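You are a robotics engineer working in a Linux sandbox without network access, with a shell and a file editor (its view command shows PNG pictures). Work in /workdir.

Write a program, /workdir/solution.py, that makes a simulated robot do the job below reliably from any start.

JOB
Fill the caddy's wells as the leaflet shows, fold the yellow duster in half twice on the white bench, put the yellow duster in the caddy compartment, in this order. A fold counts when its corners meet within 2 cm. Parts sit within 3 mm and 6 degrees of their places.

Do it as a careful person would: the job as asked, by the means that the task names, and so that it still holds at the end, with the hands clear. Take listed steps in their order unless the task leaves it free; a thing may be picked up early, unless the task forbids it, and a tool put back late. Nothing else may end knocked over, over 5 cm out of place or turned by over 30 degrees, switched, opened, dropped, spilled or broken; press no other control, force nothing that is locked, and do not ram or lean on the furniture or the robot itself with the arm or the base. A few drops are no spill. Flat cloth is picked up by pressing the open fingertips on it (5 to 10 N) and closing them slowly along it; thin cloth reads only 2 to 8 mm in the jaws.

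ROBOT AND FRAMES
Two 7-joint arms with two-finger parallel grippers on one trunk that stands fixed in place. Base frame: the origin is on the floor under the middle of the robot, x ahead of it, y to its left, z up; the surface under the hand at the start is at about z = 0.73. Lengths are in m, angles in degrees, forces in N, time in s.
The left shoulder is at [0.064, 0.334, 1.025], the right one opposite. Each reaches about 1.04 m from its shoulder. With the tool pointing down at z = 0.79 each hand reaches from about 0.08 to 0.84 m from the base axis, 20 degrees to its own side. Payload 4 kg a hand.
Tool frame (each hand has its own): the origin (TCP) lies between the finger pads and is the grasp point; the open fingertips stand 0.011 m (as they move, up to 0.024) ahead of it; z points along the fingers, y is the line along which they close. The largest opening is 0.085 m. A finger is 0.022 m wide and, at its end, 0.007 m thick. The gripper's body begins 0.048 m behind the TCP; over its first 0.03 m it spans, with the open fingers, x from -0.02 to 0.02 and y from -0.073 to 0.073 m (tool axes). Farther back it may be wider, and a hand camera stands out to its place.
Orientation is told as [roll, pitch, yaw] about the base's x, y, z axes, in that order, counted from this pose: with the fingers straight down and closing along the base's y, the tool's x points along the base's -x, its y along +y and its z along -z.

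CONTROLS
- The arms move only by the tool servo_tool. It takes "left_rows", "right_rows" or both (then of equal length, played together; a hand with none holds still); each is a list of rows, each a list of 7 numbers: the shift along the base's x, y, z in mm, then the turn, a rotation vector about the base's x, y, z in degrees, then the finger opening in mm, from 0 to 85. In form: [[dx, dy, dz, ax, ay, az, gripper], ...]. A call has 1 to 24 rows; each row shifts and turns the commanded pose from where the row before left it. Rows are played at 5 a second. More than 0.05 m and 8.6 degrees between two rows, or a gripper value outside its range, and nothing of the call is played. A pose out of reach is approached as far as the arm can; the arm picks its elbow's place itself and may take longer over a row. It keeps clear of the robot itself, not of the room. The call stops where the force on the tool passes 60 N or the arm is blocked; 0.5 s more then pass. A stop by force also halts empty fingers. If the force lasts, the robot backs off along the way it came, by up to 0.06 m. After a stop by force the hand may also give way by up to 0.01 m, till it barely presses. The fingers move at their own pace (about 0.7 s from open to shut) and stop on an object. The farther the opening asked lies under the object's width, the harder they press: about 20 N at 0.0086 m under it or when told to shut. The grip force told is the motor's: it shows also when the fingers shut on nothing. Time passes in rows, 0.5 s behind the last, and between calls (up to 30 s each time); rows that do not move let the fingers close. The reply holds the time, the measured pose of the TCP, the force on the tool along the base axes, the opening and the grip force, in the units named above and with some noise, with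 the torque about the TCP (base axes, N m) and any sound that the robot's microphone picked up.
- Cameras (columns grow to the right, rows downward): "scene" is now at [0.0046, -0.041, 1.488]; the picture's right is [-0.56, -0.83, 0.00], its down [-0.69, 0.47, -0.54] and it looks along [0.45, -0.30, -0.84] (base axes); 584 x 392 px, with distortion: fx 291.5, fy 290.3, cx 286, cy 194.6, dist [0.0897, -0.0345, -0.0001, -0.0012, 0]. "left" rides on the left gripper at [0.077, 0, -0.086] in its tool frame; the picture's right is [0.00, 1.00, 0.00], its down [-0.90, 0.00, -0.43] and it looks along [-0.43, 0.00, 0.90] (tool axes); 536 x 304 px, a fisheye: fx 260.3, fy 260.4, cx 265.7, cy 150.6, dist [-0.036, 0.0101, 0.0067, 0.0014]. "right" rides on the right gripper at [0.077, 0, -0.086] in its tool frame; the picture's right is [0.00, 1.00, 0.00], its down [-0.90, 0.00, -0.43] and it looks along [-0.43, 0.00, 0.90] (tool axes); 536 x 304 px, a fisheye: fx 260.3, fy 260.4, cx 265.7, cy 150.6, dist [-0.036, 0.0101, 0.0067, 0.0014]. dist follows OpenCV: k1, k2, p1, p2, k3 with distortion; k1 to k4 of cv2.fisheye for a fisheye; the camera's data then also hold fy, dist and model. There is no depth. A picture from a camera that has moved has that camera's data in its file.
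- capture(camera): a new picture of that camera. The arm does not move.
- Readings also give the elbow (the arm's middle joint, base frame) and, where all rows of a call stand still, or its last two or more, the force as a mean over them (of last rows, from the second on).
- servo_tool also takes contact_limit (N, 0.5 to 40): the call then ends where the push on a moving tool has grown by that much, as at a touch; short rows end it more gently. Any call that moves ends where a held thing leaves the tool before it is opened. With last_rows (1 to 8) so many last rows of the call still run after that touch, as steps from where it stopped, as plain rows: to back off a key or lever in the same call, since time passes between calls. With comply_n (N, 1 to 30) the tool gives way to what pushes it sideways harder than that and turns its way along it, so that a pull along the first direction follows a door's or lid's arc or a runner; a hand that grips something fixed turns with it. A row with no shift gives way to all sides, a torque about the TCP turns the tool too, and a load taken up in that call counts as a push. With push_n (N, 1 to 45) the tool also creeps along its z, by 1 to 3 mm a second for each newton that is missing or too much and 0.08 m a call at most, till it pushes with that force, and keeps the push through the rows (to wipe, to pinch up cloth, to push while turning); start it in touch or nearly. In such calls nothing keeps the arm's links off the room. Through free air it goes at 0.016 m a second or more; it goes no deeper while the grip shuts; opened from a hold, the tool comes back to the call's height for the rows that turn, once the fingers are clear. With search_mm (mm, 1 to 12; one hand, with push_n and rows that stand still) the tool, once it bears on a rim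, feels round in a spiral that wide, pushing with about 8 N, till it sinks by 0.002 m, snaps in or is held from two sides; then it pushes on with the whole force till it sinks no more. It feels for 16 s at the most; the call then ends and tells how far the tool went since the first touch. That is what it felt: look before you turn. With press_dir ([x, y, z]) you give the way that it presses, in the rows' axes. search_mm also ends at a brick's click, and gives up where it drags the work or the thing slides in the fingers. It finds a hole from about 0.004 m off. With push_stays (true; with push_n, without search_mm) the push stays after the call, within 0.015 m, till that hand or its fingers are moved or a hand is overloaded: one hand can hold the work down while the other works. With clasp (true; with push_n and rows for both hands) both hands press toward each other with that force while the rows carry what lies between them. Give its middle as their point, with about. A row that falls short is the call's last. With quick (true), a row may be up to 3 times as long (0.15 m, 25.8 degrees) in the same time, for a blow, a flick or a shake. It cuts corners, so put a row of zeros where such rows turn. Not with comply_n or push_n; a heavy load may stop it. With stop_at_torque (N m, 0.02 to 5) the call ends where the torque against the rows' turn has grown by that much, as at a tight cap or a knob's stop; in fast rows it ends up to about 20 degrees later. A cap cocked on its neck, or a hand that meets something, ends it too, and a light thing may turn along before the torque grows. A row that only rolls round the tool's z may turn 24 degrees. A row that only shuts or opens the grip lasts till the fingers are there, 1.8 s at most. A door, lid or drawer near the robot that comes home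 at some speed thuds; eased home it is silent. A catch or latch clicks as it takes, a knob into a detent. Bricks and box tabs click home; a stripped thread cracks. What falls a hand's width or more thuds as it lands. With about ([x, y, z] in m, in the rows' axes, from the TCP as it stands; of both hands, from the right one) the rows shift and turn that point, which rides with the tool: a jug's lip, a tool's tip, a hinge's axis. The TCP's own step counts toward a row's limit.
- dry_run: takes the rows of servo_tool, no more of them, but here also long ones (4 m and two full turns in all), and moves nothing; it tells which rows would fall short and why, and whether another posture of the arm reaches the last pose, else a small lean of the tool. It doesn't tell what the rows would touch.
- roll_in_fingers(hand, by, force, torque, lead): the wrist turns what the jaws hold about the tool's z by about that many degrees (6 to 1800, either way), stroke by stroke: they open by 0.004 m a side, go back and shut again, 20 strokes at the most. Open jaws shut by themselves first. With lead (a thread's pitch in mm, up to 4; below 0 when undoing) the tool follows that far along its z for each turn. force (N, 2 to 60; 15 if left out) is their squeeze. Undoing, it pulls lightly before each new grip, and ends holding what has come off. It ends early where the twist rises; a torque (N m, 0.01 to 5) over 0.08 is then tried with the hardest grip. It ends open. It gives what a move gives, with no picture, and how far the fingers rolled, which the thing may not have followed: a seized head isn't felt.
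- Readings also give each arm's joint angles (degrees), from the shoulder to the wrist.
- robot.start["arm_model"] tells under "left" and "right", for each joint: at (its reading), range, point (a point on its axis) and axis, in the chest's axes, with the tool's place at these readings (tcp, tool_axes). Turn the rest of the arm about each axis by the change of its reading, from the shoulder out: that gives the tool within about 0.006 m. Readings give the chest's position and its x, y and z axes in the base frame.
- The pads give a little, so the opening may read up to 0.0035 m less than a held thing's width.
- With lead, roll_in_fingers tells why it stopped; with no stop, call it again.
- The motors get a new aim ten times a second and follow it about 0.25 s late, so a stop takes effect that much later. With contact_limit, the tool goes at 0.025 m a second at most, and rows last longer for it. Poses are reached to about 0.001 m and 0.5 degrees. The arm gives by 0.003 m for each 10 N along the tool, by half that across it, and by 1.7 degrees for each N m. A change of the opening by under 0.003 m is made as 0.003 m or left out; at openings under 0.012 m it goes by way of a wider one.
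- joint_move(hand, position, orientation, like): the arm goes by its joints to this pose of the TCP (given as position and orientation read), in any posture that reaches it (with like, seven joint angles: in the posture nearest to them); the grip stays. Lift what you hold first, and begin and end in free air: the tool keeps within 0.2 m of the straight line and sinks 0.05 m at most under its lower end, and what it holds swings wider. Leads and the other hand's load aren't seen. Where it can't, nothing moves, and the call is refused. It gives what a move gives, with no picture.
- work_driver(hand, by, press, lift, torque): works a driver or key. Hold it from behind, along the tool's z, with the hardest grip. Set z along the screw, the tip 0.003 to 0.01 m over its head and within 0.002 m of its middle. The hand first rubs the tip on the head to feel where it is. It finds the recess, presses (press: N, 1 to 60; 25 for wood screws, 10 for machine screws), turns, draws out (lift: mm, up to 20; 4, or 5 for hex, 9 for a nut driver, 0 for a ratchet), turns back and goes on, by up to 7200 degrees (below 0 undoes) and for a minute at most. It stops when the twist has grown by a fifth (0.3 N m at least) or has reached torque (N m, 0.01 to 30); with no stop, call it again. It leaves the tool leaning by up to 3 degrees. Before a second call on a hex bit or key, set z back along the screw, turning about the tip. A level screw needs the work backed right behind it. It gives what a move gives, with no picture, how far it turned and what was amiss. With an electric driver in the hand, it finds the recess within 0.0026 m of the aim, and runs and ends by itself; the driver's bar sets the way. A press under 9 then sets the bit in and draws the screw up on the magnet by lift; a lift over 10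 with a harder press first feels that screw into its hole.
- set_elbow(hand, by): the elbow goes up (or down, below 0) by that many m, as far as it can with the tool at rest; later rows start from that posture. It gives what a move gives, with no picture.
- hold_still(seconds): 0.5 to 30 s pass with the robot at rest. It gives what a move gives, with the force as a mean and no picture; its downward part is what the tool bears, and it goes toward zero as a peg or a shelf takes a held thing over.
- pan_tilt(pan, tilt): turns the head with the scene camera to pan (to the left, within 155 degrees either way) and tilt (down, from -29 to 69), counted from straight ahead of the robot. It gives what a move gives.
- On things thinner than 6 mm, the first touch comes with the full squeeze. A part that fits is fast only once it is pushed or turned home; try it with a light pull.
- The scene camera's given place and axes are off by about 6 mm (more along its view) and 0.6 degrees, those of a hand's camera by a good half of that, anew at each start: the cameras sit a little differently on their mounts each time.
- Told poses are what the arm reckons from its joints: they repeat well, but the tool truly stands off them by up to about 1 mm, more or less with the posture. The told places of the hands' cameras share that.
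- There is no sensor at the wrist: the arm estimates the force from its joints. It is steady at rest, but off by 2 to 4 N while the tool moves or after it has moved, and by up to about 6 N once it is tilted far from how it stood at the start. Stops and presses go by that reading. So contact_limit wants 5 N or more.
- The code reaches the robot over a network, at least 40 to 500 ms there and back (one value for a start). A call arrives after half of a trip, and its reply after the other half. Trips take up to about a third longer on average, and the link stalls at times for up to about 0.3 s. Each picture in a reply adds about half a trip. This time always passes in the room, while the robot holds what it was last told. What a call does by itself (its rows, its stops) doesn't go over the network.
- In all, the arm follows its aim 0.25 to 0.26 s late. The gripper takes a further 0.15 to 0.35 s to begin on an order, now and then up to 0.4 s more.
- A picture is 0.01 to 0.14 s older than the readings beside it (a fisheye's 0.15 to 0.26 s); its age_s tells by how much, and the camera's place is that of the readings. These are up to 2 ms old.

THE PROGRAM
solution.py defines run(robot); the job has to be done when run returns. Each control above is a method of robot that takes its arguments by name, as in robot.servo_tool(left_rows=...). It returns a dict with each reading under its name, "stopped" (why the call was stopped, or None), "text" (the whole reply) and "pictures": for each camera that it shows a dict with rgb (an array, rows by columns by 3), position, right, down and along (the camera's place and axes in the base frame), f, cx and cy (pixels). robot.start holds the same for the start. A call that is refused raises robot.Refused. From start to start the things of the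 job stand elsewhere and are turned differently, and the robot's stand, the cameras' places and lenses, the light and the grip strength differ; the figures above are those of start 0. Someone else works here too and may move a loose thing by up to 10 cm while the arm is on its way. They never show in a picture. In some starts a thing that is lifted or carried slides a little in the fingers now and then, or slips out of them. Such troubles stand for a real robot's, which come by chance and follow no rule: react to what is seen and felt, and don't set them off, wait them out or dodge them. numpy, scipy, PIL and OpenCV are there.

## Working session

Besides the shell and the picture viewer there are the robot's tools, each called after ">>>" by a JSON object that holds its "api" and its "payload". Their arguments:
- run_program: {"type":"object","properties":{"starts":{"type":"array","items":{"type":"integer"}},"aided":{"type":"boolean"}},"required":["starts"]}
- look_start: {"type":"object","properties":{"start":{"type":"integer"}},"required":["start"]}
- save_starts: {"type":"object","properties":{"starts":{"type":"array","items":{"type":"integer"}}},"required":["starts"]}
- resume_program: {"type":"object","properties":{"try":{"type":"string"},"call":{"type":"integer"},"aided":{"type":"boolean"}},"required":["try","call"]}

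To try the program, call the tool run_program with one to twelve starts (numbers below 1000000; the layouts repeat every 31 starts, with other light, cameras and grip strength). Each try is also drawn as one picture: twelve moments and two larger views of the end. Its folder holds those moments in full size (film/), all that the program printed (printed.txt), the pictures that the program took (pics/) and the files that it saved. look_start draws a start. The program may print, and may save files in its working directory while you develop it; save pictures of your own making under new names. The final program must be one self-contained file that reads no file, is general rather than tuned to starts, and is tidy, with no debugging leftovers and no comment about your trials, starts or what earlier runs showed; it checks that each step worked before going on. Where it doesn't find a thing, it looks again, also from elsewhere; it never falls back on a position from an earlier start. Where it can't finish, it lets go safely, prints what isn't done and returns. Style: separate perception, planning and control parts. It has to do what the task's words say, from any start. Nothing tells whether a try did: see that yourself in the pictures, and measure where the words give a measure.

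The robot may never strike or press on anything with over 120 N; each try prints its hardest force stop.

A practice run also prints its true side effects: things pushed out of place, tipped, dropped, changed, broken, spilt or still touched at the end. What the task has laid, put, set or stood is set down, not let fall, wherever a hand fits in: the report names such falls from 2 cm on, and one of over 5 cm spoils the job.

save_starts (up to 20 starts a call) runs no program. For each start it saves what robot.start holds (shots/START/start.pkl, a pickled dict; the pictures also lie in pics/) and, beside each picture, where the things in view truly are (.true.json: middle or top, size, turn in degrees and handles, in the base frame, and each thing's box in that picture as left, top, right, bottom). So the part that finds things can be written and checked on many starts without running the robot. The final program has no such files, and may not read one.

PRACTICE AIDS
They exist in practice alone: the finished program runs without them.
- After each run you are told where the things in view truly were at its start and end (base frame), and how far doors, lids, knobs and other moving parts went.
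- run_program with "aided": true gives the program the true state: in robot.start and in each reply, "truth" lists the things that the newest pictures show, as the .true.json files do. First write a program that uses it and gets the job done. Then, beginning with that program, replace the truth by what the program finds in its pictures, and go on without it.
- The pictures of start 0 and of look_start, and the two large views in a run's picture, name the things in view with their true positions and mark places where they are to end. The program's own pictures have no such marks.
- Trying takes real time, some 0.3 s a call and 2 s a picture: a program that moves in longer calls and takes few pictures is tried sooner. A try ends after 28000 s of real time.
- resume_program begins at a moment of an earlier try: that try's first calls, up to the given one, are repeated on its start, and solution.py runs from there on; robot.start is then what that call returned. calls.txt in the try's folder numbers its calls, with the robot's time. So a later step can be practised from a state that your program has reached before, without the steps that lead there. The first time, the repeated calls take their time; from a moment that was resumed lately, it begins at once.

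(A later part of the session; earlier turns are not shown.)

>>> {"api": "run_program", "payload": {"starts": [612,625,626,627,628,629,630,643,644,646,647,652], "aided": true}}

```text
start 612: the program ran to its end; ended at 771 s after 448 calls; force stops 0; side effects: none; picture: runs/050_start612/film.png
truly, at the start (base frame, m): wooden caddy middle [0.429, 0.079, 0.752], turned -45.0 degrees; green wax pot middle [0.49, 0.247, 0.761], turned -91.0 degrees; orange polish bottle middle [0.614, 0.113, 0.777], turned -127.0 degrees; blue polish bottle middle [0.66, 0.062, 0.769], turned 164.0 degrees; white swab tube middle [0.559, 0.352, 0.764], turned -96.0 degrees; red buffing brush middle [0.384, 0.262, 0.766], turned -133.0 degrees; yellow duster middle [0.687, -0.095, 0.73], its own corners [[0.504, -0.093, 0.731], [0.678, -0.273, 0.731], [0.861, -0.099, 0.731], [0.688, 0.08, 0.731]], 100% lying open; white bench top [0.653, 0.049, 0.73], turned -45.0 degrees; caddy compartment top [0.41, 0.061, 0.745], turned -45.0 degrees; polishing project board middle [0.459, 0.11, 0.734], turned -45.0 degrees; polishing kit leaflet middle [0.766, 0.204, 0.863], turned -45.0 degrees; door lever middle [0.503, 0.66, 1.021], turned to -0.0 degrees (shut 0.0, open 40.0)
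truly, at the end (base frame, m): wooden caddy middle [0.429, 0.079, 0.752], turned -45.0 degrees; green wax pot middle [0.43, 0.207, 0.769], turned -45.0 degrees; orange polish bottle middle [0.467, 0.17, 0.785], turned -43.0 degrees; blue polish bottle middle [0.501, 0.136, 0.785], turned -45.0 degrees; white swab tube middle [0.533, 0.106, 0.781], turned -46.0 degrees; red buffing brush middle [0.562, 0.076, 0.783], turned -144.0 degrees; yellow duster middle [0.401, 0.06, 0.755], its own corners [[0.407, -0.03, 0.752], [0.419, -0.031, 0.757], [0.423, -0.027, 0.757], [0.309, 0.069, 0.75]], 27% lying open; white bench top [0.653, 0.049, 0.73], turned -45.0 degrees; caddy compartment top [0.41, 0.061, 0.745], turned -45.0 degrees; door lever middle [0.503, 0.66, 1.021], turned to -0.0 degrees (shut 0.0, open 40.0); polishing project board middle [0.459, 0.109, 0.734], turned -45.0 degrees; light switch rocker middle [0.731, 0.377, 1.193], turned to 7.0 degrees (shut -7.0, open 7.0)
truly, parts that move: door lever turns from 0 (shut) to 40 (open) degrees: -0 at the start, -0 to -0 on the way, -0 at the end; light switch rocker turns from -7 (shut) to 7 (open) degrees: 7 at the start, 7 to 7 on the way, 7 at the end
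Done.

start 625: the program ran to its end; ended at 926 s after 544 calls; force stops 0; side effects: none; picture: runs/050_start625/film.png
truly, at the start (base frame, m): wooden caddy middle [0.524, -0.027, 0.752], turned 52.0 degrees; green wax pot middle [0.4, 0.176, 0.761], turned -137.0 degrees; orange polish bottle middle [0.674, 0.102, 0.777], turned -123.0 degrees; blue polish bottle middle [0.454, 0.232, 0.777], turned -1.0 degrees; white swab tube middle [0.554, 0.341, 0.764], turned 157.0 degrees; red buffing brush middle [0.437, 0.125, 0.775], turned -113.0 degrees; yellow duster middle [0.723, -0.131, 0.73], its own corners [[0.54, -0.129, 0.731], [0.713, -0.308, 0.731], [0.897, -0.135, 0.731], [0.723, 0.045, 0.731]], 100% lying open; white bench top [0.689, 0.014, 0.73], turned -45.0 degrees; caddy compartment top [0.545, -0.043, 0.745], turned 52.0 degrees; polishing project board middle [0.479, 0.078, 0.734], turned -46.0 degrees; polishing kit leaflet middle [0.801, 0.169, 0.863], turned -45.0 degrees; door lever middle [0.538, 0.625, 1.021], turned to -0.0 degrees (shut 0.0, open 40.0)
truly, at the end (base frame, m): wooden caddy middle [0.524, -0.026, 0.752], turned 52.0 degrees; green wax pot middle [0.396, -0.041, 0.769], turned 54.0 degrees; orange polish bottle middle [0.428, 0.001, 0.785], turned 53.0 degrees; blue polish bottle middle [0.457, 0.038, 0.785], turned 52.0 degrees; white swab tube middle [0.485, 0.074, 0.781], turned 51.0 degrees; red buffing brush middle [0.512, 0.106, 0.783], turned -74.0 degrees; yellow duster middle [0.543, -0.05, 0.752], its own corners [[0.457, -0.068, 0.746], [0.464, -0.07, 0.746], [0.471, -0.077, 0.746], [0.467, -0.063, 0.748]], 25% lying open; white bench top [0.689, 0.014, 0.73], turned -45.0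 degrees; caddy compartment top [0.544, -0.042, 0.745], turned 52.0 degrees; door lever middle [0.538, 0.625, 1.021], turned to -0.0 degrees (shut 0.0, open 40.0); polishing project board middle [0.479, 0.079, 0.734], turned -46.0 degrees; door middle [0.334, 0.829, 0.999], turned to 0.0 degrees (shut 0.0, open 100.0)
truly, parts that move: door lever turns from 0 (shut) to 40 (open) degrees: -0 at the start, -0 to -0 on the way, -0 at the end; door turns from 0 (shut) to 100 (open) degrees: 0 at the start, 0 to 0 on the way, 0 at the end; light switch rocker turns from -7 (shut) to 7 (open) degrees: 7 at the start, 7 to 7 on the way, 7 at the end
Done.

start 626: the program ran to its end; ended at 661 s after 436 calls; force stops 0; side effects: none; picture: runs/050_start626/film.png
truly, at the start (base frame, m): wooden caddy middle [0.395, 0.069, 0.752], turned -139.0 degrees; green wax pot middle [0.518, 0.237, 0.761], turned -45.0 degrees; orange polish bottle middle [0.68, 0.077, 0.744], turned 38.0 degrees; blue polish bottle middle [0.637, 0.041, 0.768], turned -30.0 degrees; white swab tube middle [0.513, 0.354, 0.764], turned 151.0 degrees; red buffing brush middle [0.574, 0.421, 0.766], turned 15.0 degrees; yellow duster middle [0.696, -0.146, 0.73], its own corners [[0.514, -0.165, 0.731], [0.707, -0.323, 0.731], [0.869, -0.13, 0.731], [0.676, 0.027, 0.731]], 100% lying open; white bench top [0.653, 0.049, 0.73], turned -45.0 degrees; caddy compartment top [0.378, 0.089, 0.745], turned -139.0 degrees; polishing project board middle [0.459, 0.11, 0.734], turned -45.0 degrees; polishing kit leaflet middle [0.766, 0.204, 0.863], turned -45.0 degrees; door lever middle [0.503, 0.66, 1.021], turned to -0.0 degrees (shut 0.0, open 40.0)
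truly, at the end (base frame, m): wooden caddy middle [0.395, 0.069, 0.752], turned -139.0 degrees; green wax pot middle [0.522, 0.059, 0.769], turned -139.0 degrees; orange polish bottle middle [0.484, 0.026, 0.785], turned -138.0 degrees; blue polish bottle middle [0.447, -0.007, 0.785], turned -139.0 degrees; white swab tube middle [0.415, -0.036, 0.781], turned -137.0 degrees; red buffing brush middle [0.574, 0.421, 0.766], turned 15.0 degrees; yellow duster middle [0.696, -0.146, 0.73], its own corners [[0.514, -0.165, 0.731], [0.707, -0.323, 0.731], [0.869, -0.13, 0.731], [0.676, 0.027, 0.731]], 100% lying open; white bench top [0.653, 0.049, 0.73], turned -45.0 degrees; caddy compartment top [0.377, 0.089, 0.745], turned -139.0 degrees; door lever middle [0.503, 0.66, 1.021], turned to -0.0 degrees (shut 0.0, open 40.0); polishing project board middle [0.459, 0.11, 0.734], turned -45.0 degrees; light switch rocker middle [0.731, 0.377, 1.193], turned to 7.0 degrees (shut -7.0, open 7.0)
truly, parts that move: door lever turns from 0 (shut) to 40 (open) degrees: -0 at the start, -0 to -0 on the way, -0 at the end; light switch rocker turns from -7 (shut) to 7 (open) degrees: 7 at the start, 7 to 7 on the way, 7 at the end
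red buffing brush: there is no way to take it
red buffing brush: there is no way to take it
red buffing brush: there is no way to take it
red buffing brush: there is no way to take it
red buffing brush: there is no way to take it
red buffing brush: there is no way to take it
red buffing brush: there is no way to take it
Stopped: the red buffing brush would not go into its well
Not done: fill the caddy's wells; fold the duster in half; fold it in half again; put it in the compartment

start 627: the program ran to its end; ended at 670 s after 441 calls; force stops 0; side effects: none; picture: runs/050_start627/film.png
truly, at the start (base frame, m): wooden caddy middle [0.445, 0.058, 0.752], turned -44.0 degrees; green wax pot middle [0.743, 0.022, 0.753], turned -23.0 degrees; orange polish bottle middle [0.685, 0.061, 0.768], turned -157.0 degrees; blue polish bottle middle [0.476, 0.245, 0.777], turned -67.0 degrees; white swab tube middle [0.607, 0.146, 0.773], turned -44.0 degrees; red buffing brush middle [0.582, 0.331, 0.766], turned -157.0 degrees; yellow duster middle [0.723, -0.131, 0.73], its own corners [[0.54, -0.129, 0.731], [0.713, -0.308, 0.731], [0.897, -0.135, 0.731], [0.723, 0.045, 0.73]], 100% lying open; white bench top [0.689, 0.014, 0.73], turned -45.0 degrees; caddy compartment top [0.427, 0.04, 0.745], turned -44.0 degrees; polishing project board middle [0.474, 0.09, 0.734], turned -44.0 degrees; door lever middle [0.538, 0.625, 1.021], turned to -0.0 degrees (shut 0.0, open 40.0)
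truly, at the end (base frame, m): wooden caddy middle [0.445, 0.058, 0.752], turned -44.0 degrees; green wax pot middle [0.443, 0.187, 0.769], turned -43.0 degrees; orange polish bottle middle [0.481, 0.151, 0.785], turned -43.0 degrees; blue polish bottle middle [0.515, 0.118, 0.785], turned -43.0 degrees; white swab tube middle [0.548, 0.087, 0.781], turned -43.0 degrees; red buffing brush middle [0.578, 0.058, 0.783], turned 52.0 degrees; yellow duster middle [0.429, 0.031, 0.751], its own corners [[0.433, -0.052, 0.747], [0.441, -0.053, 0.747], [0.44, -0.049, 0.746], [0.433, -0.044, 0.749]], 27% lying open; white bench top [0.689, 0.014, 0.73], turned -45.0 degrees; caddy compartment top [0.427, 0.039, 0.745], turned -44.0 degrees; door lever middle [0.538, 0.625, 1.021], turned to -0.0 degrees (shut 0.0, open 40.0); polishing project board middle [0.475, 0.09, 0.734], turned -44.0 degrees; light switch rocker middle [0.766, 0.342, 1.193], turned to 7.0 degrees (shut -7.0, open 7.0); door middle [0.334, 0.829, 0.999], turned to 0.0 degrees (shut 0.0, open 100.0)
truly, parts that move: door lever turns from 0 (shut) to 40 (open) degrees: -0 at the start, -0 to -0 on the way, -0 at the end; door turns from 0 (shut) to 100 (open) degrees: 0 at the start, 0 to 0 on the way, 0 at the end; light switch rocker turns from -7 (shut) to 7 (open) degrees: 7 at the start, 7 to 7 on the way, 7 at the end
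Done.

start 628: the program ran to its end; ended at 732 s after 464 calls; force stops 0; side effects: none; picture: runs/050_start628/film.png
truly, at the start (base frame, m): wooden caddy middle [0.442, 0.046, 0.752], turned -43.0 degrees; green wax pot middle [0.493, 0.245, 0.761], turned 19.0 degrees; orange polish bottle middle [0.665, 0.098, 0.777], turned -71.0 degrees; blue polish bottle middle [0.572, 0.162, 0.777], turned 158.0 degrees; white swab tube middle [0.482, 0.335, 0.764], turned 97.0 degrees; red buffing brush middle [0.431, 0.304, 0.766], turned -33.0 degrees; yellow duster middle [0.684, -0.133, 0.73], its own corners [[0.501, -0.131, 0.731], [0.674, -0.31, 0.731], [0.857, -0.137, 0.731], [0.684, 0.041, 0.731]], 100% lying open; white bench top [0.653, 0.049, 0.73], turned -45.0 degrees; caddy compartment top [0.424, 0.027, 0.745], turned -43.0 degrees; light switch rocker middle [0.731, 0.377, 1.193], turned to 7.0 degrees (shut -7.0, open 7.0); polishing project board middle [0.471, 0.077, 0.734], turned -43.0 degrees; polishing kit leaflet middle [0.766, 0.204, 0.863], turned -45.0 degrees; door lever middle [0.503, 0.66, 1.021], turned to -0.0 degrees (shut 0.0, open 40.0)
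truly, at the end (base frame, m): wooden caddy middle [0.442, 0.046, 0.752], turned -43.0 degrees; green wax pot middle [0.439, 0.174, 0.769], turned -42.0 degrees; orange polish bottle middle [0.478, 0.138, 0.785], turned -42.0 degrees; blue polish bottle middle [0.512, 0.105, 0.785], turned -44.0 degrees; white swab tube middle [0.544, 0.076, 0.781], turned -44.0 degrees; red buffing brush middle [0.575, 0.047, 0.783], turned -43.0 degrees; yellow duster middle [0.425, 0.017, 0.751], its own corners [[0.434, -0.066, 0.747], [0.44, -0.066, 0.747], [0.439, -0.063, 0.746], [0.435, -0.056, 0.749]], 26% lying open; white bench top [0.653, 0.049, 0.73], turned -45.0 degrees; caddy compartment top [0.424, 0.027, 0.745], turned -43.0 degrees; door lever middle [0.503, 0.66, 1.021], turned to -0.0 degrees (shut 0.0, open 40.0); light switch rocker middle [0.731, 0.377, 1.193], turned to 7.0 degrees (shut -7.0, open 7.0); polishing project board middle [0.471, 0.077, 0.734], turned -43.0 degrees
truly, parts that move: light switch rocker turns from -7 (shut) to 7 (open) degrees: 7 at the start, 7 to 7 on the way, 7 at the end; door lever turns from 0 (shut) to 40 (open) degrees: -0 at the start, -0 to -0 on the way, -0 at the end
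Done.

start 629: the program ran to its end; ended at 622 s after 391 calls; force stops 0; side effects: none; picture: runs/050_start629/film.png
truly, at the start (base frame, m): wooden caddy middle [0.359, -0.147, 0.752], turned -90.0 degrees; green wax pot middle [0.631, -0.03, 0.752], turned 121.0 degrees; orange polish bottle middle [0.544, -0.193, 0.777], turned -107.0 degrees; blue polish bottle middle [0.548, -0.304, 0.768], turned 176.0 degrees; white swab tube middle [0.49, -0.303, 0.764], turned 134.0 degrees; red buffing brush middle [0.547, 0.034, 0.766], turned 18.0 degrees; yellow duster middle [0.434, -0.493, 0.73], its own corners [[0.301, -0.368, 0.731], [0.306, -0.617, 0.731], [0.558, -0.614, 0.731], [0.553, -0.365, 0.731]], 100% lying open; white bench top [0.497, -0.327, 0.73], turned -90.0 degrees; caddy compartment top [0.333, -0.147, 0.745], turned -90.0 degrees; door middle [0.822, 0.5, 0.999], turned to 0.0 degrees (shut 0.0, open 100.0); primer can middle [0.717, -0.627, 0.809], turned -105.0 degrees; door lever middle [0.822, 0.211, 1.021], turned to -0.0 degrees (shut 0.0, open 40.0); polishing kit leaflet middle [0.686, -0.297, 0.863], turned -90.0 degrees
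truly, at the end (base frame, m): wooden caddy middle [0.359, -0.147, 0.752], turned -90.0 degrees; green wax pot middle [0.45, -0.057, 0.769], turned -90.0 degrees; orange polish bottle middle [0.45, -0.109, 0.785], turned -89.0 degrees; blue polish bottle middle [0.45, -0.156, 0.785], turned -87.0 degrees; white swab tube middle [0.45, -0.2, 0.781], turned -89.0 degrees; red buffing brush middle [0.451, -0.243, 0.783], turned -2.0 degrees; yellow duster middle [0.325, -0.484, 0.734], its own corners [[0.199, -0.528, 0.731], [0.444, -0.534, 0.731], [0.439, -0.519, 0.731], [0.202, -0.52, 0.731]], 46% lying open; white bench top [0.497, -0.327, 0.73], turned -90.0 degrees; caddy compartment top [0.333, -0.147, 0.745], turned -90.0 degrees
truly, parts that move: door turns from 0 (shut) to 100 (open) degrees: 0 at the start, 0 to 0 on the way, 0 at the end; door lever turns from 0 (shut) to 40 (open) degrees: -0 at the start, -0 to -0 on the way, -0 at the end; light switch rocker turns from -7 (shut) to 7 (open) degrees: 7 at the start, 7 to 7 on the way, 7 at the end
Stopped: the duster's corners don't meet
Not done: fold the duster in half; fold it in half again; put it in the compartment

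start 630: the program ran to its end; ended at 692 s after 482 calls; force stops 0; side effects: none; picture: runs/050_start630/film.png
truly, at the start (base frame, m): wooden caddy middle [0.483, 0.09, 0.752], turned 137.0 degrees; green wax pot middle [0.581, 0.247, 0.761], turned 18.0 degrees; orange polish bottle middle [0.729, 0.122, 0.768], turned -156.0 degrees; blue polish bottle middle [0.477, 0.358, 0.768], turned -59.0 degrees; white swab tube middle [0.554, 0.303, 0.773], turned 163.0 degrees; red buffing brush middle [0.559, 0.419, 0.766], turned 62.0 degrees; yellow duster middle [0.732, -0.137, 0.73], its own corners [[0.549, -0.132, 0.731], [0.719, -0.314, 0.731], [0.905, -0.144, 0.731], [0.735, 0.038, 0.731]], 100% lying open; white bench top [0.689, 0.085, 0.73], turned -45.0 degrees; caddy compartment top [0.501, 0.109, 0.745], turned 137.0 degrees; polishing project board middle [0.494, 0.145, 0.734], turned -45.0 degrees; light switch rocker middle [0.766, 0.413, 1.193], turned to 7.0 degrees (shut -7.0, open 7.0)
truly, at the end (base frame, m): wooden caddy middle [0.483, 0.09, 0.752], turned 137.0 degrees; green wax pot middle [0.487, -0.04, 0.769], turned 138.0 degrees; orange polish bottle middle [0.448, -0.004, 0.785], turned 138.0 degrees; blue polish bottle middle [0.413, 0.028, 0.785], turned 138.0 degrees; white swab tube middle [0.381, 0.059, 0.781], turned 138.0 degrees; red buffing brush middle [0.35, 0.088, 0.783], turned 13.0 degrees; yellow duster middle [0.512, 0.108, 0.751], its own corners [[0.515, 0.02, 0.747], [0.518, 0.026, 0.746], [0.517, 0.029, 0.746], [0.516, 0.03, 0.749]], 25% lying open; white bench top [0.689, 0.085, 0.73], turned -45.0 degrees; caddy compartment top [0.501, 0.109, 0.745], turned 137.0 degrees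; door middle [0.334, 0.899, 0.999], turned to 0.0 degrees (shut 0.0, open 100.0); door lever middle [0.538, 0.695, 1.021], turned to -0.0 degrees (shut 0.0, open 40.0)
truly, parts that move: light switch rocker turns from -7 (shut) to 7 (open) degrees: 7 at the start, 7 to 7 on the way, 7 at the end; door turns from 0 (shut) to 100 (open) degrees: 0 at the start, 0 to 0 on the way, 0 at the end; door lever turns from 0 (shut) to 40 (open) degrees: -0 at the start, -0 to -0 on the way, -0 at the end
Done.

start 643: the program ran to its end; ended at 762 s after 450 calls; force stops 0; side effects: none; picture: runs/050_start643/film.png
truly, at the start (base frame, m): wooden caddy middle [0.429, 0.079, 0.752], turned -45.0 degrees; green wax pot middle [0.49, 0.247, 0.761], turned -91.0 degrees; orange polish bottle middle [0.614, 0.113, 0.777], turned -127.0 degrees; blue polish bottle middle [0.66, 0.062, 0.769], turned 164.0 degrees; white swab tube middle [0.559, 0.352, 0.764], turned -96.0 degrees; red buffing brush middle [0.384, 0.262, 0.766], turned -133.0 degrees; yellow duster middle [0.687, -0.095, 0.73], its own corners [[0.504, -0.093, 0.731], [0.678, -0.273, 0.731], [0.861, -0.099, 0.731], [0.688, 0.08, 0.731]], 100% lying open; white bench top [0.653, 0.049, 0.73], turned -45.0 degrees; caddy compartment top [0.41, 0.061, 0.745], turned -45.0 degrees; light switch rocker middle [0.731, 0.377, 1.193], turned to 7.0 degrees (shut -7.0, open 7.0); polishing project board middle [0.459, 0.11, 0.734], turned -45.0 degrees; polishing kit leaflet middle [0.766, 0.204, 0.863], turned -45.0 degrees; door lever middle [0.502, 0.66, 1.021], turned to -0.0 degrees (shut 0.0, open 40.0)
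truly, at the end (base frame, m): wooden caddy middle [0.429, 0.079, 0.752], turned -45.0 degrees; green wax pot middle [0.43, 0.208, 0.769], turned -46.0 degrees; orange polish bottle middle [0.467, 0.171, 0.785], turned -44.0 degrees; blue polish bottle middle [0.5, 0.137, 0.785], turned -44.0 degrees; white swab tube middle [0.531, 0.105, 0.781], turned -48.0 degrees; red buffing brush middle [0.561, 0.076, 0.783], turned -143.0 degrees; yellow duster middle [0.412, 0.051, 0.751], its own corners [[0.412, -0.034, 0.747], [0.423, -0.033, 0.747], [0.423, -0.029, 0.746], [0.414, -0.025, 0.749]], 27% lying open; white bench top [0.653, 0.049, 0.73], turned -45.0 degrees; caddy compartment top [0.41, 0.061, 0.745], turned -45.0 degrees; door lever middle [0.502, 0.66, 1.021], turned to -0.0 degrees (shut 0.0, open 40.0); polishing project board middle [0.459, 0.109, 0.734], turned -45.0 degrees; light switch rocker middle [0.731, 0.377, 1.193], turned to 7.0 degrees (shut -7.0, open 7.0)
truly, parts that move: light switch rocker turns from -7 (shut) to 7 (open) degrees: 7 at the start, 7 to 7 on the way, 7 at the end; door lever turns from 0 (shut) to 40 (open) degrees: -0 at the start, -0 to -0 on the way, -0 at the end
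Done.

start 644: the program ran to its end; ended at 797 s after 459 calls; force stops 0; side effects: none; picture: runs/050_start644/film.png
truly, at the start (base frame, m): wooden caddy middle [0.407, 0.102, 0.752], turned -139.0 degrees; green wax pot middle [0.55, 0.368, 0.752], turned 159.0 degrees; orange polish bottle middle [0.668, 0.1, 0.768], turned -33.0 degrees; blue polish bottle middle [0.476, 0.279, 0.777], turned -45.0 degrees; white swab tube middle [0.596, 0.066, 0.773], turned -96.0 degrees; red buffing brush middle [0.558, 0.197, 0.775], turned -45.0 degrees; yellow duster middle [0.732, -0.14, 0.73], its own corners [[0.55, -0.158, 0.731], [0.742, -0.317, 0.731], [0.905, -0.125, 0.731], [0.713, 0.034, 0.731]], 100% lying open; white bench top [0.653, 0.049, 0.73], turned -45.0 degrees; caddy compartment top [0.39, 0.121, 0.745], turned -139.0 degrees; polishing project board middle [0.459, 0.11, 0.734], turned -45.0 degrees; light switch rocker middle [0.731, 0.377, 1.193], turned to 7.0 degrees (shut -7.0, open 7.0); polishing kit leaflet middle [0.766, 0.204, 0.863], turned -45.0 degrees
truly, at the end (base frame, m): wooden caddy middle [0.407, 0.101, 0.752], turned -139.0 degrees; green wax pot middle [0.535, 0.091, 0.769], turned -138.0 degrees; orange polish bottle middle [0.496, 0.057, 0.785], turned -138.0 degrees; blue polish bottle middle [0.461, 0.026, 0.785], turned -138.0 degrees; white swab tube middle [0.427, -0.004, 0.781], turned -139.0 degrees; red buffing brush middle [0.395, -0.031, 0.783], turned -55.0 degrees; yellow duster middle [0.38, 0.12, 0.751], its own corners [[0.294, 0.12, 0.747], [0.294, 0.115, 0.747], [0.299, 0.116, 0.746], [0.305, 0.119, 0.749]], 27% lying open; white bench top [0.653, 0.049, 0.73], turned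 -45.0 degrees; caddy compartment top [0.39, 0.121, 0.745], turned -139.0 degrees; door lever middle [0.503, 0.66, 1.021], turned to -0.0 degrees (shut 0.0, open 40.0); polishing project board middle [0.459, 0.11, 0.734], turned -45.0 degrees; light switch rocker middle [0.731, 0.377, 1.193], turned to 7.0 degrees (shut -7.0, open 7.0)
truly, parts that move: light switch rocker turns from -7 (shut) to 7 (open) degrees: 7 at the start, 7 to 7 on the way, 7 at the end; door lever turns from 0 (shut) to 40 (open) degrees: -0 at the start, -0 to -0 on the way, -0 at the end
Done.

start 646: the program ran to its end; ended at 895 s after 613 calls; force stops 0; side effects: none; picture: runs/050_start646/film.png
truly, at the start (base frame, m): wooden caddy middle [0.499, 0.079, 0.752], turned -45.0 degrees; green wax pot middle [0.549, 0.262, 0.761], turned -132.0 degrees; orange polish bottle middle [0.725, 0.063, 0.745], turned 37.0 degrees; blue polish bottle middle [0.369, 0.172, 0.768], turned 139.0 degrees; white swab tube middle [0.671, 0.033, 0.764], turned 155.0 degrees; red buffing brush middle [0.572, 0.351, 0.766], turned -144.0 degrees; yellow duster middle [0.767, -0.145, 0.73], its own corners [[0.584, -0.129, 0.731], [0.743, -0.321, 0.731], [0.939, -0.163, 0.731], [0.781, 0.03, 0.731]], 100% lying open; white bench top [0.724, 0.049, 0.73], turned -45.0 degrees; caddy compartment top [0.481, 0.061, 0.745], turned -45.0 degrees; polishing project board middle [0.53, 0.11, 0.734], turned -45.0 degrees; light switch rocker middle [0.802, 0.377, 1.193], turned to 7.0 degrees (shut -7.0, open 7.0)
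truly, at the end (base frame, m): wooden caddy middle [0.499, 0.079, 0.752], turned -45.0 degrees; green wax pot middle [0.501, 0.208, 0.769], turned -45.0 degrees; orange polish bottle middle [0.538, 0.171, 0.785], turned -45.0 degrees; blue polish bottle middle [0.571, 0.138, 0.785], turned -46.0 degrees; white swab tube middle [0.602, 0.106, 0.781], turned -44.0 degrees; red buffing brush middle [0.633, 0.076, 0.783], turned -145.0 degrees; yellow duster middle [0.483, 0.051, 0.751], its own corners [[0.486, -0.034, 0.747], [0.496, -0.032, 0.748], [0.496, -0.028, 0.746], [0.488, -0.025, 0.749]], 27% lying open; white bench top [0.724, 0.049, 0.73], turned -45.0 degrees; caddy compartment top [0.481, 0.061, 0.745], turned -45.0 degrees; door middle [0.369, 0.864, 0.999], turned to 0.0 degrees (shut 0.0, open 100.0); door lever middle [0.573, 0.66, 1.021], turned to -0.0 degrees (shut 0.0, open 40.0)
truly, parts that move: light switch rocker turns from -7 (shut) to 7 (open) degrees: 7 at the start, 7 to 7 on the way, 7 at the end; door turns from 0 (shut) to 100 (open) degrees: 0 at the start, 0 to 0 on the way, 0 at the end; door lever turns from 0 (shut) to 40 (open) degrees: -0 at the start, -0 to -0 on the way, -0 at the end
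green wax pot: it is not where it was seen
orange polish bottle: it is not where it was put
Done.

start 647: the program ran to its end; ended at 779 s after 482 calls; force stops 0; side effects: none; picture: runs/050_start647/film.png
truly, at the start (base frame, m): wooden caddy middle [0.359, -0.147, 0.752], turned -90.0 degrees; green wax pot middle [0.537, 0.001, 0.756], turned 56.0 degrees; orange polish bottle middle [0.516, -0.116, 0.777], turned -138.0 degrees; blue polish bottle middle [0.641, -0.031, 0.768], turned 103.0 degrees; white swab tube middle [0.532, -0.234, 0.773], turned -52.0 degrees; red buffing brush middle [0.546, -0.335, 0.767], turned 66.0 degrees; yellow duster middle [0.419, -0.453, 0.73], its own corners [[0.291, -0.323, 0.731], [0.287, -0.572, 0.731], [0.539, -0.579, 0.731], [0.543, -0.329, 0.73]], 100% lying open; white bench top [0.497, -0.327, 0.73], turned -90.0 degrees; caddy compartment top [0.333, -0.147, 0.745], turned -90.0 degrees; polishing project board middle [0.402, -0.147, 0.734], turned -90.0 degrees; polishing kit leaflet middle [0.686, -0.297, 0.863], turned -90.0 degrees; light switch rocker middle [0.784, -0.15, 1.193], turned to 7.0 degrees (shut -7.0, open 7.0)
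truly, at the end (base frame, m): wooden caddy middle [0.359, -0.147, 0.752], turned -90.0 degrees; green wax pot middle [0.451, -0.057, 0.769], turned -89.0 degrees; orange polish bottle middle [0.451, -0.109, 0.785], turned -91.0 degrees; blue polish bottle middle [0.451, -0.158, 0.785], turned -90.0 degrees; white swab tube middle [0.451, -0.202, 0.781], turned -91.0 degrees; red buffing brush middle [0.452, -0.243, 0.783], turned 105.0 degrees; yellow duster middle [0.327, -0.154, 0.751], its own corners [[0.269, -0.22, 0.747], [0.276, -0.221, 0.747], [0.278, -0.217, 0.746], [0.276, -0.213, 0.748]], 27% lying open; white bench top [0.497, -0.327, 0.73], turned -90.0 degrees; caddy compartment top [0.333, -0.147, 0.745], turned -90.0 degrees
truly, parts that move: light switch rocker turns from -7 (shut) to 7 (open) degrees: 7 at the start, 7 to 7 on the way, 7 at the end; door lever turns from 0 (shut) to 40 (open) degrees: -0 at the start, -0 to -0 on the way, -0 at the end
Done.

start 652: the program ran to its end; ended at 745 s after 477 calls; force stops 0; side effects: none; picture: runs/050_start652/film.png
truly, at the start (base frame, m): wooden caddy middle [0.352, -0.287, 0.752], turned 88.0 degrees; green wax pot middle [0.541, -0.376, 0.752], turned 41.0 degrees; orange polish bottle middle [0.411, -0.096, 0.777], turned -179.0 degrees; blue polish bottle middle [0.642, -0.033, 0.768], turned 83.0 degrees; white swab tube middle [0.521, -0.048, 0.764], turned -32.0 degrees; red buffing brush middle [0.354, -0.093, 0.775], turned -44.0 degrees; yellow duster middle [0.419, -0.504, 0.73], its own corners [[0.291, -0.373, 0.731], [0.286, -0.622, 0.731], [0.539, -0.629, 0.731], [0.543, -0.38, 0.73]], 100% lying open; white bench top [0.497, -0.377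, 0.73], turned -90.0 degrees; caddy compartment top [0.378, -0.288, 0.745], turned 88.0 degrees; light switch rocker middle [0.784, -0.2, 1.193], turned to 7.0 degrees (shut -7.0, open 7.0); primer can middle [0.717, -0.677, 0.809], turned -105.0 degrees; polishing project board middle [0.385, -0.198, 0.734], turned -88.0 degrees; polishing kit leaflet middle [0.686, -0.347, 0.863], turned -90.0 degrees; door lever middle [0.822, 0.161, 1.021], turned to -0.0 degrees (shut 0.0, open 40.0)
truly, at the end (base frame, m): wooden caddy middle [0.352, -0.287, 0.752], turned 88.0 degrees; green wax pot middle [0.258, -0.375, 0.769], turned 88.0 degrees; orange polish bottle middle [0.26, -0.322, 0.785], turned 87.0 degrees; blue polish bottle middle [0.26, -0.275, 0.785], turned 89.0 degrees; white swab tube middle [0.262, -0.231, 0.781], turned 87.0 degrees; red buffing brush middle [0.263, -0.189, 0.783], turned -34.0 degrees; yellow duster middle [0.384, -0.301, 0.75], its own corners [[0.327, -0.364, 0.748], [0.328, -0.363, 0.747], [0.329, -0.359, 0.746], [0.33, -0.356, 0.749]], 25% lying open; white bench top [0.497, -0.377, 0.73], turned -90.0 degrees; caddy compartment top [0.378, -0.288, 0.745], turned 88.0 degrees
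truly, parts that move: light switch rocker turns from -7 (shut) to 7 (open) degrees: 7 at the start, 7 to 7 on the way, 7 at the end; door lever turns from 0 (shut) to 40 (open) degrees: -0 at the start, -0 to -0 on the way, -0 at the end
Done.
```

```bash
cd /workdir; python3 tmp/f3.py 050; grep -E "REL|CORNER|SIZE|FIND|STOW|JOINTS|FACES|CLAMP" runs/050_start612/log.txt | tail -32 | cut -c1-200; echo; grep -vE "LABEL|TRAVEL" runs/050_start629/log.txt | tail -32 | cut -c1-200
```

```text
050 612 ask 12 dip 70 side 11 low 6.0 d 0.727 grip 15.5 w 2.1 h [28 30] shift [6 3] over [-8.  -2.5] bot -22.5  12 top 21 
050 625 ask 0 dip 75 side -1 low 8.8 d 0.730 grip 15.0 w 1.9 h [21 24] shift [5 7] over [-1. -9.] bot -10.5  18 top 19 
050 627 ask 12 dip 74 side 11 low 5.0 d 0.731 grip 12.5 w 2.1 h [22 20] shift [5 5] over [-4. -1.] bot -10.5  9 top 18 
050 628 ask 12 dip 71 side 11 low 5.3 d 0.728 grip 18.0 w 1.9 h [23 26] shift [6 7] over [-3.5  2.5] bot -9.0  10 top 17 
050 630 ask 22 dip 86 side 21 low 5.5 d 0.725 grip 16.0 w 1.9 h [27 26] shift [11  9] over [ 2.5 -1. ] bot -8.0  9 top 17 
050 643 ask 12 dip 70 side 10 low 5.3 d 0.730 grip 11.0 w 2.1 h [21 18] shift [2 3] over [-5.  -3.5] bot -8.5  9 top 19 
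050 644 ask 12 dip 70 side 11 low 4.5 d 0.724 grip 18.0 w 1.9 h [23 25] shift [6 6] over [-4.   1.5] bot -9.0  9 top 18 
050 646 ask 12 dip 86 side 12 low 6.1 d 0.715 grip 13.0 w 2.1 h [24 19] shift [7 5] over [-5.5 -4. ] bot -4.0  9 top 18 
050 647 ask 12 dip 46 side 10 low 4.9 d 0.655 grip 16.5 w 2.0 h [20 14] shift [4 3] over [-1. -1.] bot -1.0  10 top 16 
050 652 ask 12 dip 46 side 10 low 6.1 d 0.661 grip 16.5 w 1.9 h [17 15] shift [4 4] over [4. 3.] bot -0.5  9 top 29 
 534.0 REL pinched (-180 5 1) (-185 -245 1) (34 -251 1) (35 -1 1) max 333 top 16 [106, 109, 110, 109]
 563.8 REL fold1 (-284 -25 1) (-284 -276 1) (-279 -274 1) (-276 -28 1) max 250 top 19 gap 8
 586.4 FIND 1 (array([1, 1, 1, 1]), '(-311 -146) (-66 -128) (-70 0) (-311 -27)', array([-5.,  4., -8., -5.]))
 586.4 REL swung (-315 -146 -6) (-67 -127 2) (-67 -124 1) (-315 -137 -6) max 249 top 14 gap 9
 586.4 SIZE [-5.  4. -8. -5.]
 612.0 FIND 1 (array([1, 1, 0, 0]), '(-306 -145) (-71 -132) (-71 -7) (-320 -22)', array([-15.,   0.,   0.,   0.]))
 615.3 FIND 2 (array([1, 1, 1, 1]), '(-306 -145) (-71 -132) (-70 -3) (-305 -30)', array([-15.,   4., -14.,  -8.]))
 615.3 REL dragged (-315 -147 -14) (-71 -131 2) (-71 -127 1) (-315 -138 -15) max 245 top 12 
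 621.4 FACES (-304 -80) (18, -1, 12) [0.9986 0.0535 0.    ] 9 (-169 -78) 68
 628.4 REL low (-315 -147 -14) (-71 -131 2) (-71 -127 1) (-315 -138 -15) max 245 top 12 
 636.7 REL clamped (-321 -141 -2) (-71 -131 2) (-71 -127 1) (-318 -131 -1) max 250 top 15 
 636.7 CLAMP 2.1 [1.4 1.3 0.5]
 645.5 CORNER (-146 -141) (-147 -155) [ -1.1177 -14.178    0.    ]
 645.5 REL arch (-285 -141 118) (-148 -154 2) (-147 -150 1) (-283 -132 114) max 181 top 118 
 651.5 REL laid2 (-156 -152 28) (-144 -154 2) (-146 -150 1) (-158 -141 30) max 34 top 35 
 651.5 JOINTS [ 26.  72.  28.  41. -26.  93. -52.] [0.4209, -0.1571, 1.153] (-170 -92)
 662.5 FIND 1 (array([1, 1, 1, 1]), '(-269 -155) (-143 -156) (-138 -27) (-261 -20)', array([ 2.,  5., -1., 11.]))
 662.5 REL fold2 (-150 -158 2) (-144 -154 2) (-145 -149 1) (-155 -150 4) max 12 top 21 
 662.5 SIZE [ 2.  5. -1. 11.]
 695.5 FIND 1 (array([1, 1, 1, 1]), '(-311 -223) (-187 -210) (-197 -77) (-317 -100)', array([ 0.,  9., -1., -1.]))
 695.5 REL twisted (-313 -94 1) (-320 -98 0) (-318 -103 -4) (-307 -100 3) max 13 top 18 
 702.4 FACES (-304 -125) (18, -1, 12) [0.9947 0.1031 0.    ] 16 (-224 -117) 78
 709.4 REL low (-313 -94 1) (-320 -98 0) (-318 -103 -4) (-307 -100 3) max 13 top 18 
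 717.5 REL clamped (-313 -94 7) (-319 -98 8) (-317 -102 7) (-307 -100 6) max 12 top 19 
 717.5 CLAMP 2.8 [1.  2.4 2.4]
 723.3 REL hang3 (-223 -85 148) (-225 -88 155) (-227 -93 155) (-201 -73 1) max 157 top 156 
 723.3 STOW [0.0044 1.     0.    ] 50.42495772115194
 742.8 REL laid (-224 125 30) (-217 122 36) (-212 121 35) (-222 260 22) max 140 top 59 
 742.8 JOINTS [ 20.  62.  -5.  71. -26.  76.  38.] [0.4089, -0.2059, 1.2251]
 755.8 FIND 1 (array([1, 1, 1, 1]), '(-216 103) (-126 117) (-91 224) (-221 261)', array([-33., -11.,  11.,  35.]))
 755.8 REL end (-222 120 22) (-215 110 27) (-209 110 27) (-222 259 20) max 149 top 57 
 755.8 SIZE [-33. -11.  11.  35.]

 472.3 CALIBRATED left 0.89
 480.1 SWING left [ 49.   7.  -4. 109.   0.  65.  81.]
 487.6 SWUNG left [-70.   6.   1. 109.  -0.  65.  81.]
 489.6 SWING right [-65.   6.   6. 109.  -1.  65.  82.]
 493.4 SWUNG right [-34.   7. -18. 109.   2.  65.  78.]
 496.3 FIND 1 (array([1, 1, 1, 1]), '(-191 -287) (57 -286) (54 -39) (-197 -41)', array([-1., -3.,  0., -3.]))
 496.3 SPOT (-69 -163) (-160 -110) 31.0 18.0
 502.1 GLANCE (array([0, 0, 1, 1]), '(-196 -291) (54 -290) (54 -40) (-198 -41)', np.True_)
 509.9 PRESS [(np.float64(-2.1), 12, np.float64(5.8))]
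 520.1 FIND 1 (array([1, 1, 1, 1]), '(-282 -235) (-32 -233) (-35 12) (-285 12)', array([-0., -5., -0., -2.]))
 520.1 REL dragged (-288 13 1) (-283 -237 1) (-31 -234 1) (-36 14 1) max 356 top 1 
 520.1 SPOT (-159 -111) (-160 -110) 18.0 18.0
 531.0 SWING left [-69.   6.   1. 109.  -0.  65.  81.]
 538.8 SWUNG left [ 59.   7.  -9. 109.   1.  65.  79.]
 543.4 GLANCE (array([1, 1, 1, 1]), '(-282 -237) (-31 -235) (-35 14) (-288 15)', np.True_)
 543.4 REL flat (-288 13 1) (-283 -237 1) (-31 -234 1) (-36 14 1) max 356 top 1 
 551.5 PRESS [(np.float64(-2.1), 9, np.float64(5.7)), (np.float64(-2.0), 9, np.float64(6.6))]
 557.2 GATHERED [array([-0.2,  0.9,  6. ]), array([-1.8, -0.5,  7.3])]
 561.1 FIRM [2.0, 2.0]
 562.3 FLANKS [106.5 106.  108.  106.5]
 562.3 REL pinched (-270 14 1) (-267 -236 1) (-48 -235 1) (-54 15 1) max 334 top 17 [106, 110, 109, 110]
 585.6 SWING left [ 52.   7. -19. 109.   3.  64.  77.]
 593.2 SWUNG left [-70.   6.   1. 109.  -0.  65.  81.]
 593.2 REL fold1 (-283 -115 1) (-282 -365 1) (-267 -365 1) (-275 -116 1) max 251 top 21 gap 14
 614.4 FIND 1 (array([1, 1, 1, 1]), '(-298 -200) (-57 -208) (-81 -83) (-267 -77)', array([ -9.,   4., -64.,   3.]))
 614.4 REL swung (-300 -200 1) (-55 -206 1) (-60 -191 1) (-297 -192 1) max 245 top 35 gap 15
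 614.4 SIZE [ -9.   4. -64.   3.]
 614.4 SETBACK the duster's corners don't meet
 614.4 EXC Traceback (most recent call last): |   File "solution.py", line 2772, in worked |     step(*arguments) |     ~~~~^^^^^^^^^^^^ |   File "solution.py", line 2611, in fold_once |     self.chec
 619.1 SWING right [-50.   7. -13. 109.   2.  64.  79.]
 622.2 SWUNG right [-67.   6.   3. 109.  -0.  65.  81.]
 622.2 END cpu 23
```

```bash
cd /workdir && grep -n -A40 "LABEL white" runs/050_start626/log.txt | tail -45 | cut -c1-260; python3 tmp/plan.py 6
```

```text
135: 530.1 LABEL white swab tube -112 (-141, 0, [0.395, 0.069], -139.0)
136- 530.1 TWIST left 6.8 112 -20
137- 537.8 TRAVEL 357 left [ 0.415 -0.035  0.852] 20 22 [ 39.  52.  -4.  66.  -5.  81. -21.] 
138- 538.9 TAKE white swab tube 0.74 [-0.7401 -0.2432  0.3024]
139- 548.2 TWISTED [ 0.4 -0.5 -0.4]
140- 562.1 TRAVEL 370 left [ 0.363 -0.054  0.842] 0 -108 [ 30.  43. -36.  93.  30.  54.  84.] AWRY
141: 563.2 LABEL white swab tube -29 (-29, 0, [0.395, 0.069], -139.0)
142- 563.2 TWIST left 0.0 29 0
143- 567.9 TRAVEL 375 left [ 0.415 -0.035  0.85 ] 0 -104 [ 26.  44. -34.  89.  27.  56.  82.] 
144- 569.0 TAKE white swab tube 0.77 [ 0.5724  0.7506 -0.1907]
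145- 576.1 TWISTED [ 0.4  0.5 -0.3]
146- 584.2 TRAVEL 387 left [ 0.363 -0.054  0.842] 0 -108 [ 30.  43. -36.  94.  30.  54.  84.] AWRY
147: 585.3 LABEL white swab tube 2 (2, 0, [0.395, 0.069], -139.0)
148- 585.3 SETBACK there is no way to take it
149- 591.7 TRAVEL 391 left [0.541 0.456 0.92 ] 0 -115 [-30.  34. -25.  87.  15.  62. 102.] 
150- 596.1 TRAVEL 395 left [0.611 0.385 1.003] 0 -146 [-22.  40. -35.  64.  21.  83. 132.] 
151- 597.2 SETBACK there is no way to take it
152- 602.1 TRAVEL 398 left [0.54  0.457 0.92 ] 0 -115 [-30.  34. -25.  87.  15.  62. 102.] 
153- 605.5 TRAVEL 401 left [0.61  0.386 1.003] 0 -146 [-23.  40. -35.  64.  21.  83. 132.] 
154- 606.7 SETBACK there is no way to take it
155- 611.8 TRAVEL 404 left [0.54  0.458 0.92 ] 0 -115 [-30.  34. -25.  86.  16.  62. 102.] 
156- 615.0 TRAVEL 407 left [0.61  0.386 1.003] 0 -146 [-23.  40. -35.  64.  22.  82. 132.] 
157- 616.2 SETBACK there is no way to take it
158- 621.4 TRAVEL 410 left [0.539 0.457 0.92 ] 0 -115 [-30.  34. -25.  87.  15.  62. 102.] 
159- 624.9 TRAVEL 413 left [0.61  0.386 1.003] 0 -146 [-23.  39. -35.  64.  22.  82. 132.] 
160- 626.0 SETBACK there is no way to take it
161- 631.4 TRAVEL 416 left [0.539 0.457 0.92 ] 0 -115 [-30.  34. -25.  87.  16.  62. 102.] 
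162- 634.9 TRAVEL 419 left [0.61  0.386 1.003] 0 -146 [-23.  39. -35.  64.  22.  82. 131.] 
163- 636.0 SETBACK there is no way to take it
164- 641.2 TRAVEL 422 left [0.54  0.457 0.92 ] 0 -115 [-30.  34. -25.  87.  16.  62. 102.] 
165- 644.6 TRAVEL 425 left [0.61  0.386 1.003] 0 -146 [-23.  40. -35.  64.  22.  82. 132.] 
166- 645.8 SETBACK there is no way to take it
167- 650.8 TRAVEL 428 left [0.54  0.457 0.92 ] 0 -115 [-30.  34. -25.  87.  16.  62. 102.] 
168- 654.0 TRAVEL 431 left [0.61  0.386 1.003] 0 -146 [-23.  40. -35.  64.  22.  83. 131.] 
169- 655.1 SETBACK the red buffing brush would not go into its well
170- 655.1 EXC Traceback (most recent call last): |   File "solution.py", line 2772, in worked |     step(*arguments) |     ~~~~^^^^^^^^^^^^ |   File "solution.py", line 2156, in fill_all |     self.fill(part) |     ~~~~~~~~~^^^^^^ |   File "solution.py", line
171- 658.5 TRAVEL 434 left [0.388 0.364 1.   ] 0 -80 [-29.   8. -26. 108.   4.  65.  76.] 
172- 658.5 SWING left [-29.   8. -26. 108.   4.  65.  76.]
173- 660.8 SWUNG left [-26.   7. -18. 108.   2.  65.  78.]
174- 660.8 END cpu 50
6 gWl 0.0 t0/0 | bCl 15.3 t0/0 | oCl 11.2 t0/91 | oCl 8.4 t-30/60 | oWl 0.0 t0/0 | bWl 0.0 t0/0 | wWl 0.1 t0/0 | rWl 1.7 t-12/-12 9.4
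```

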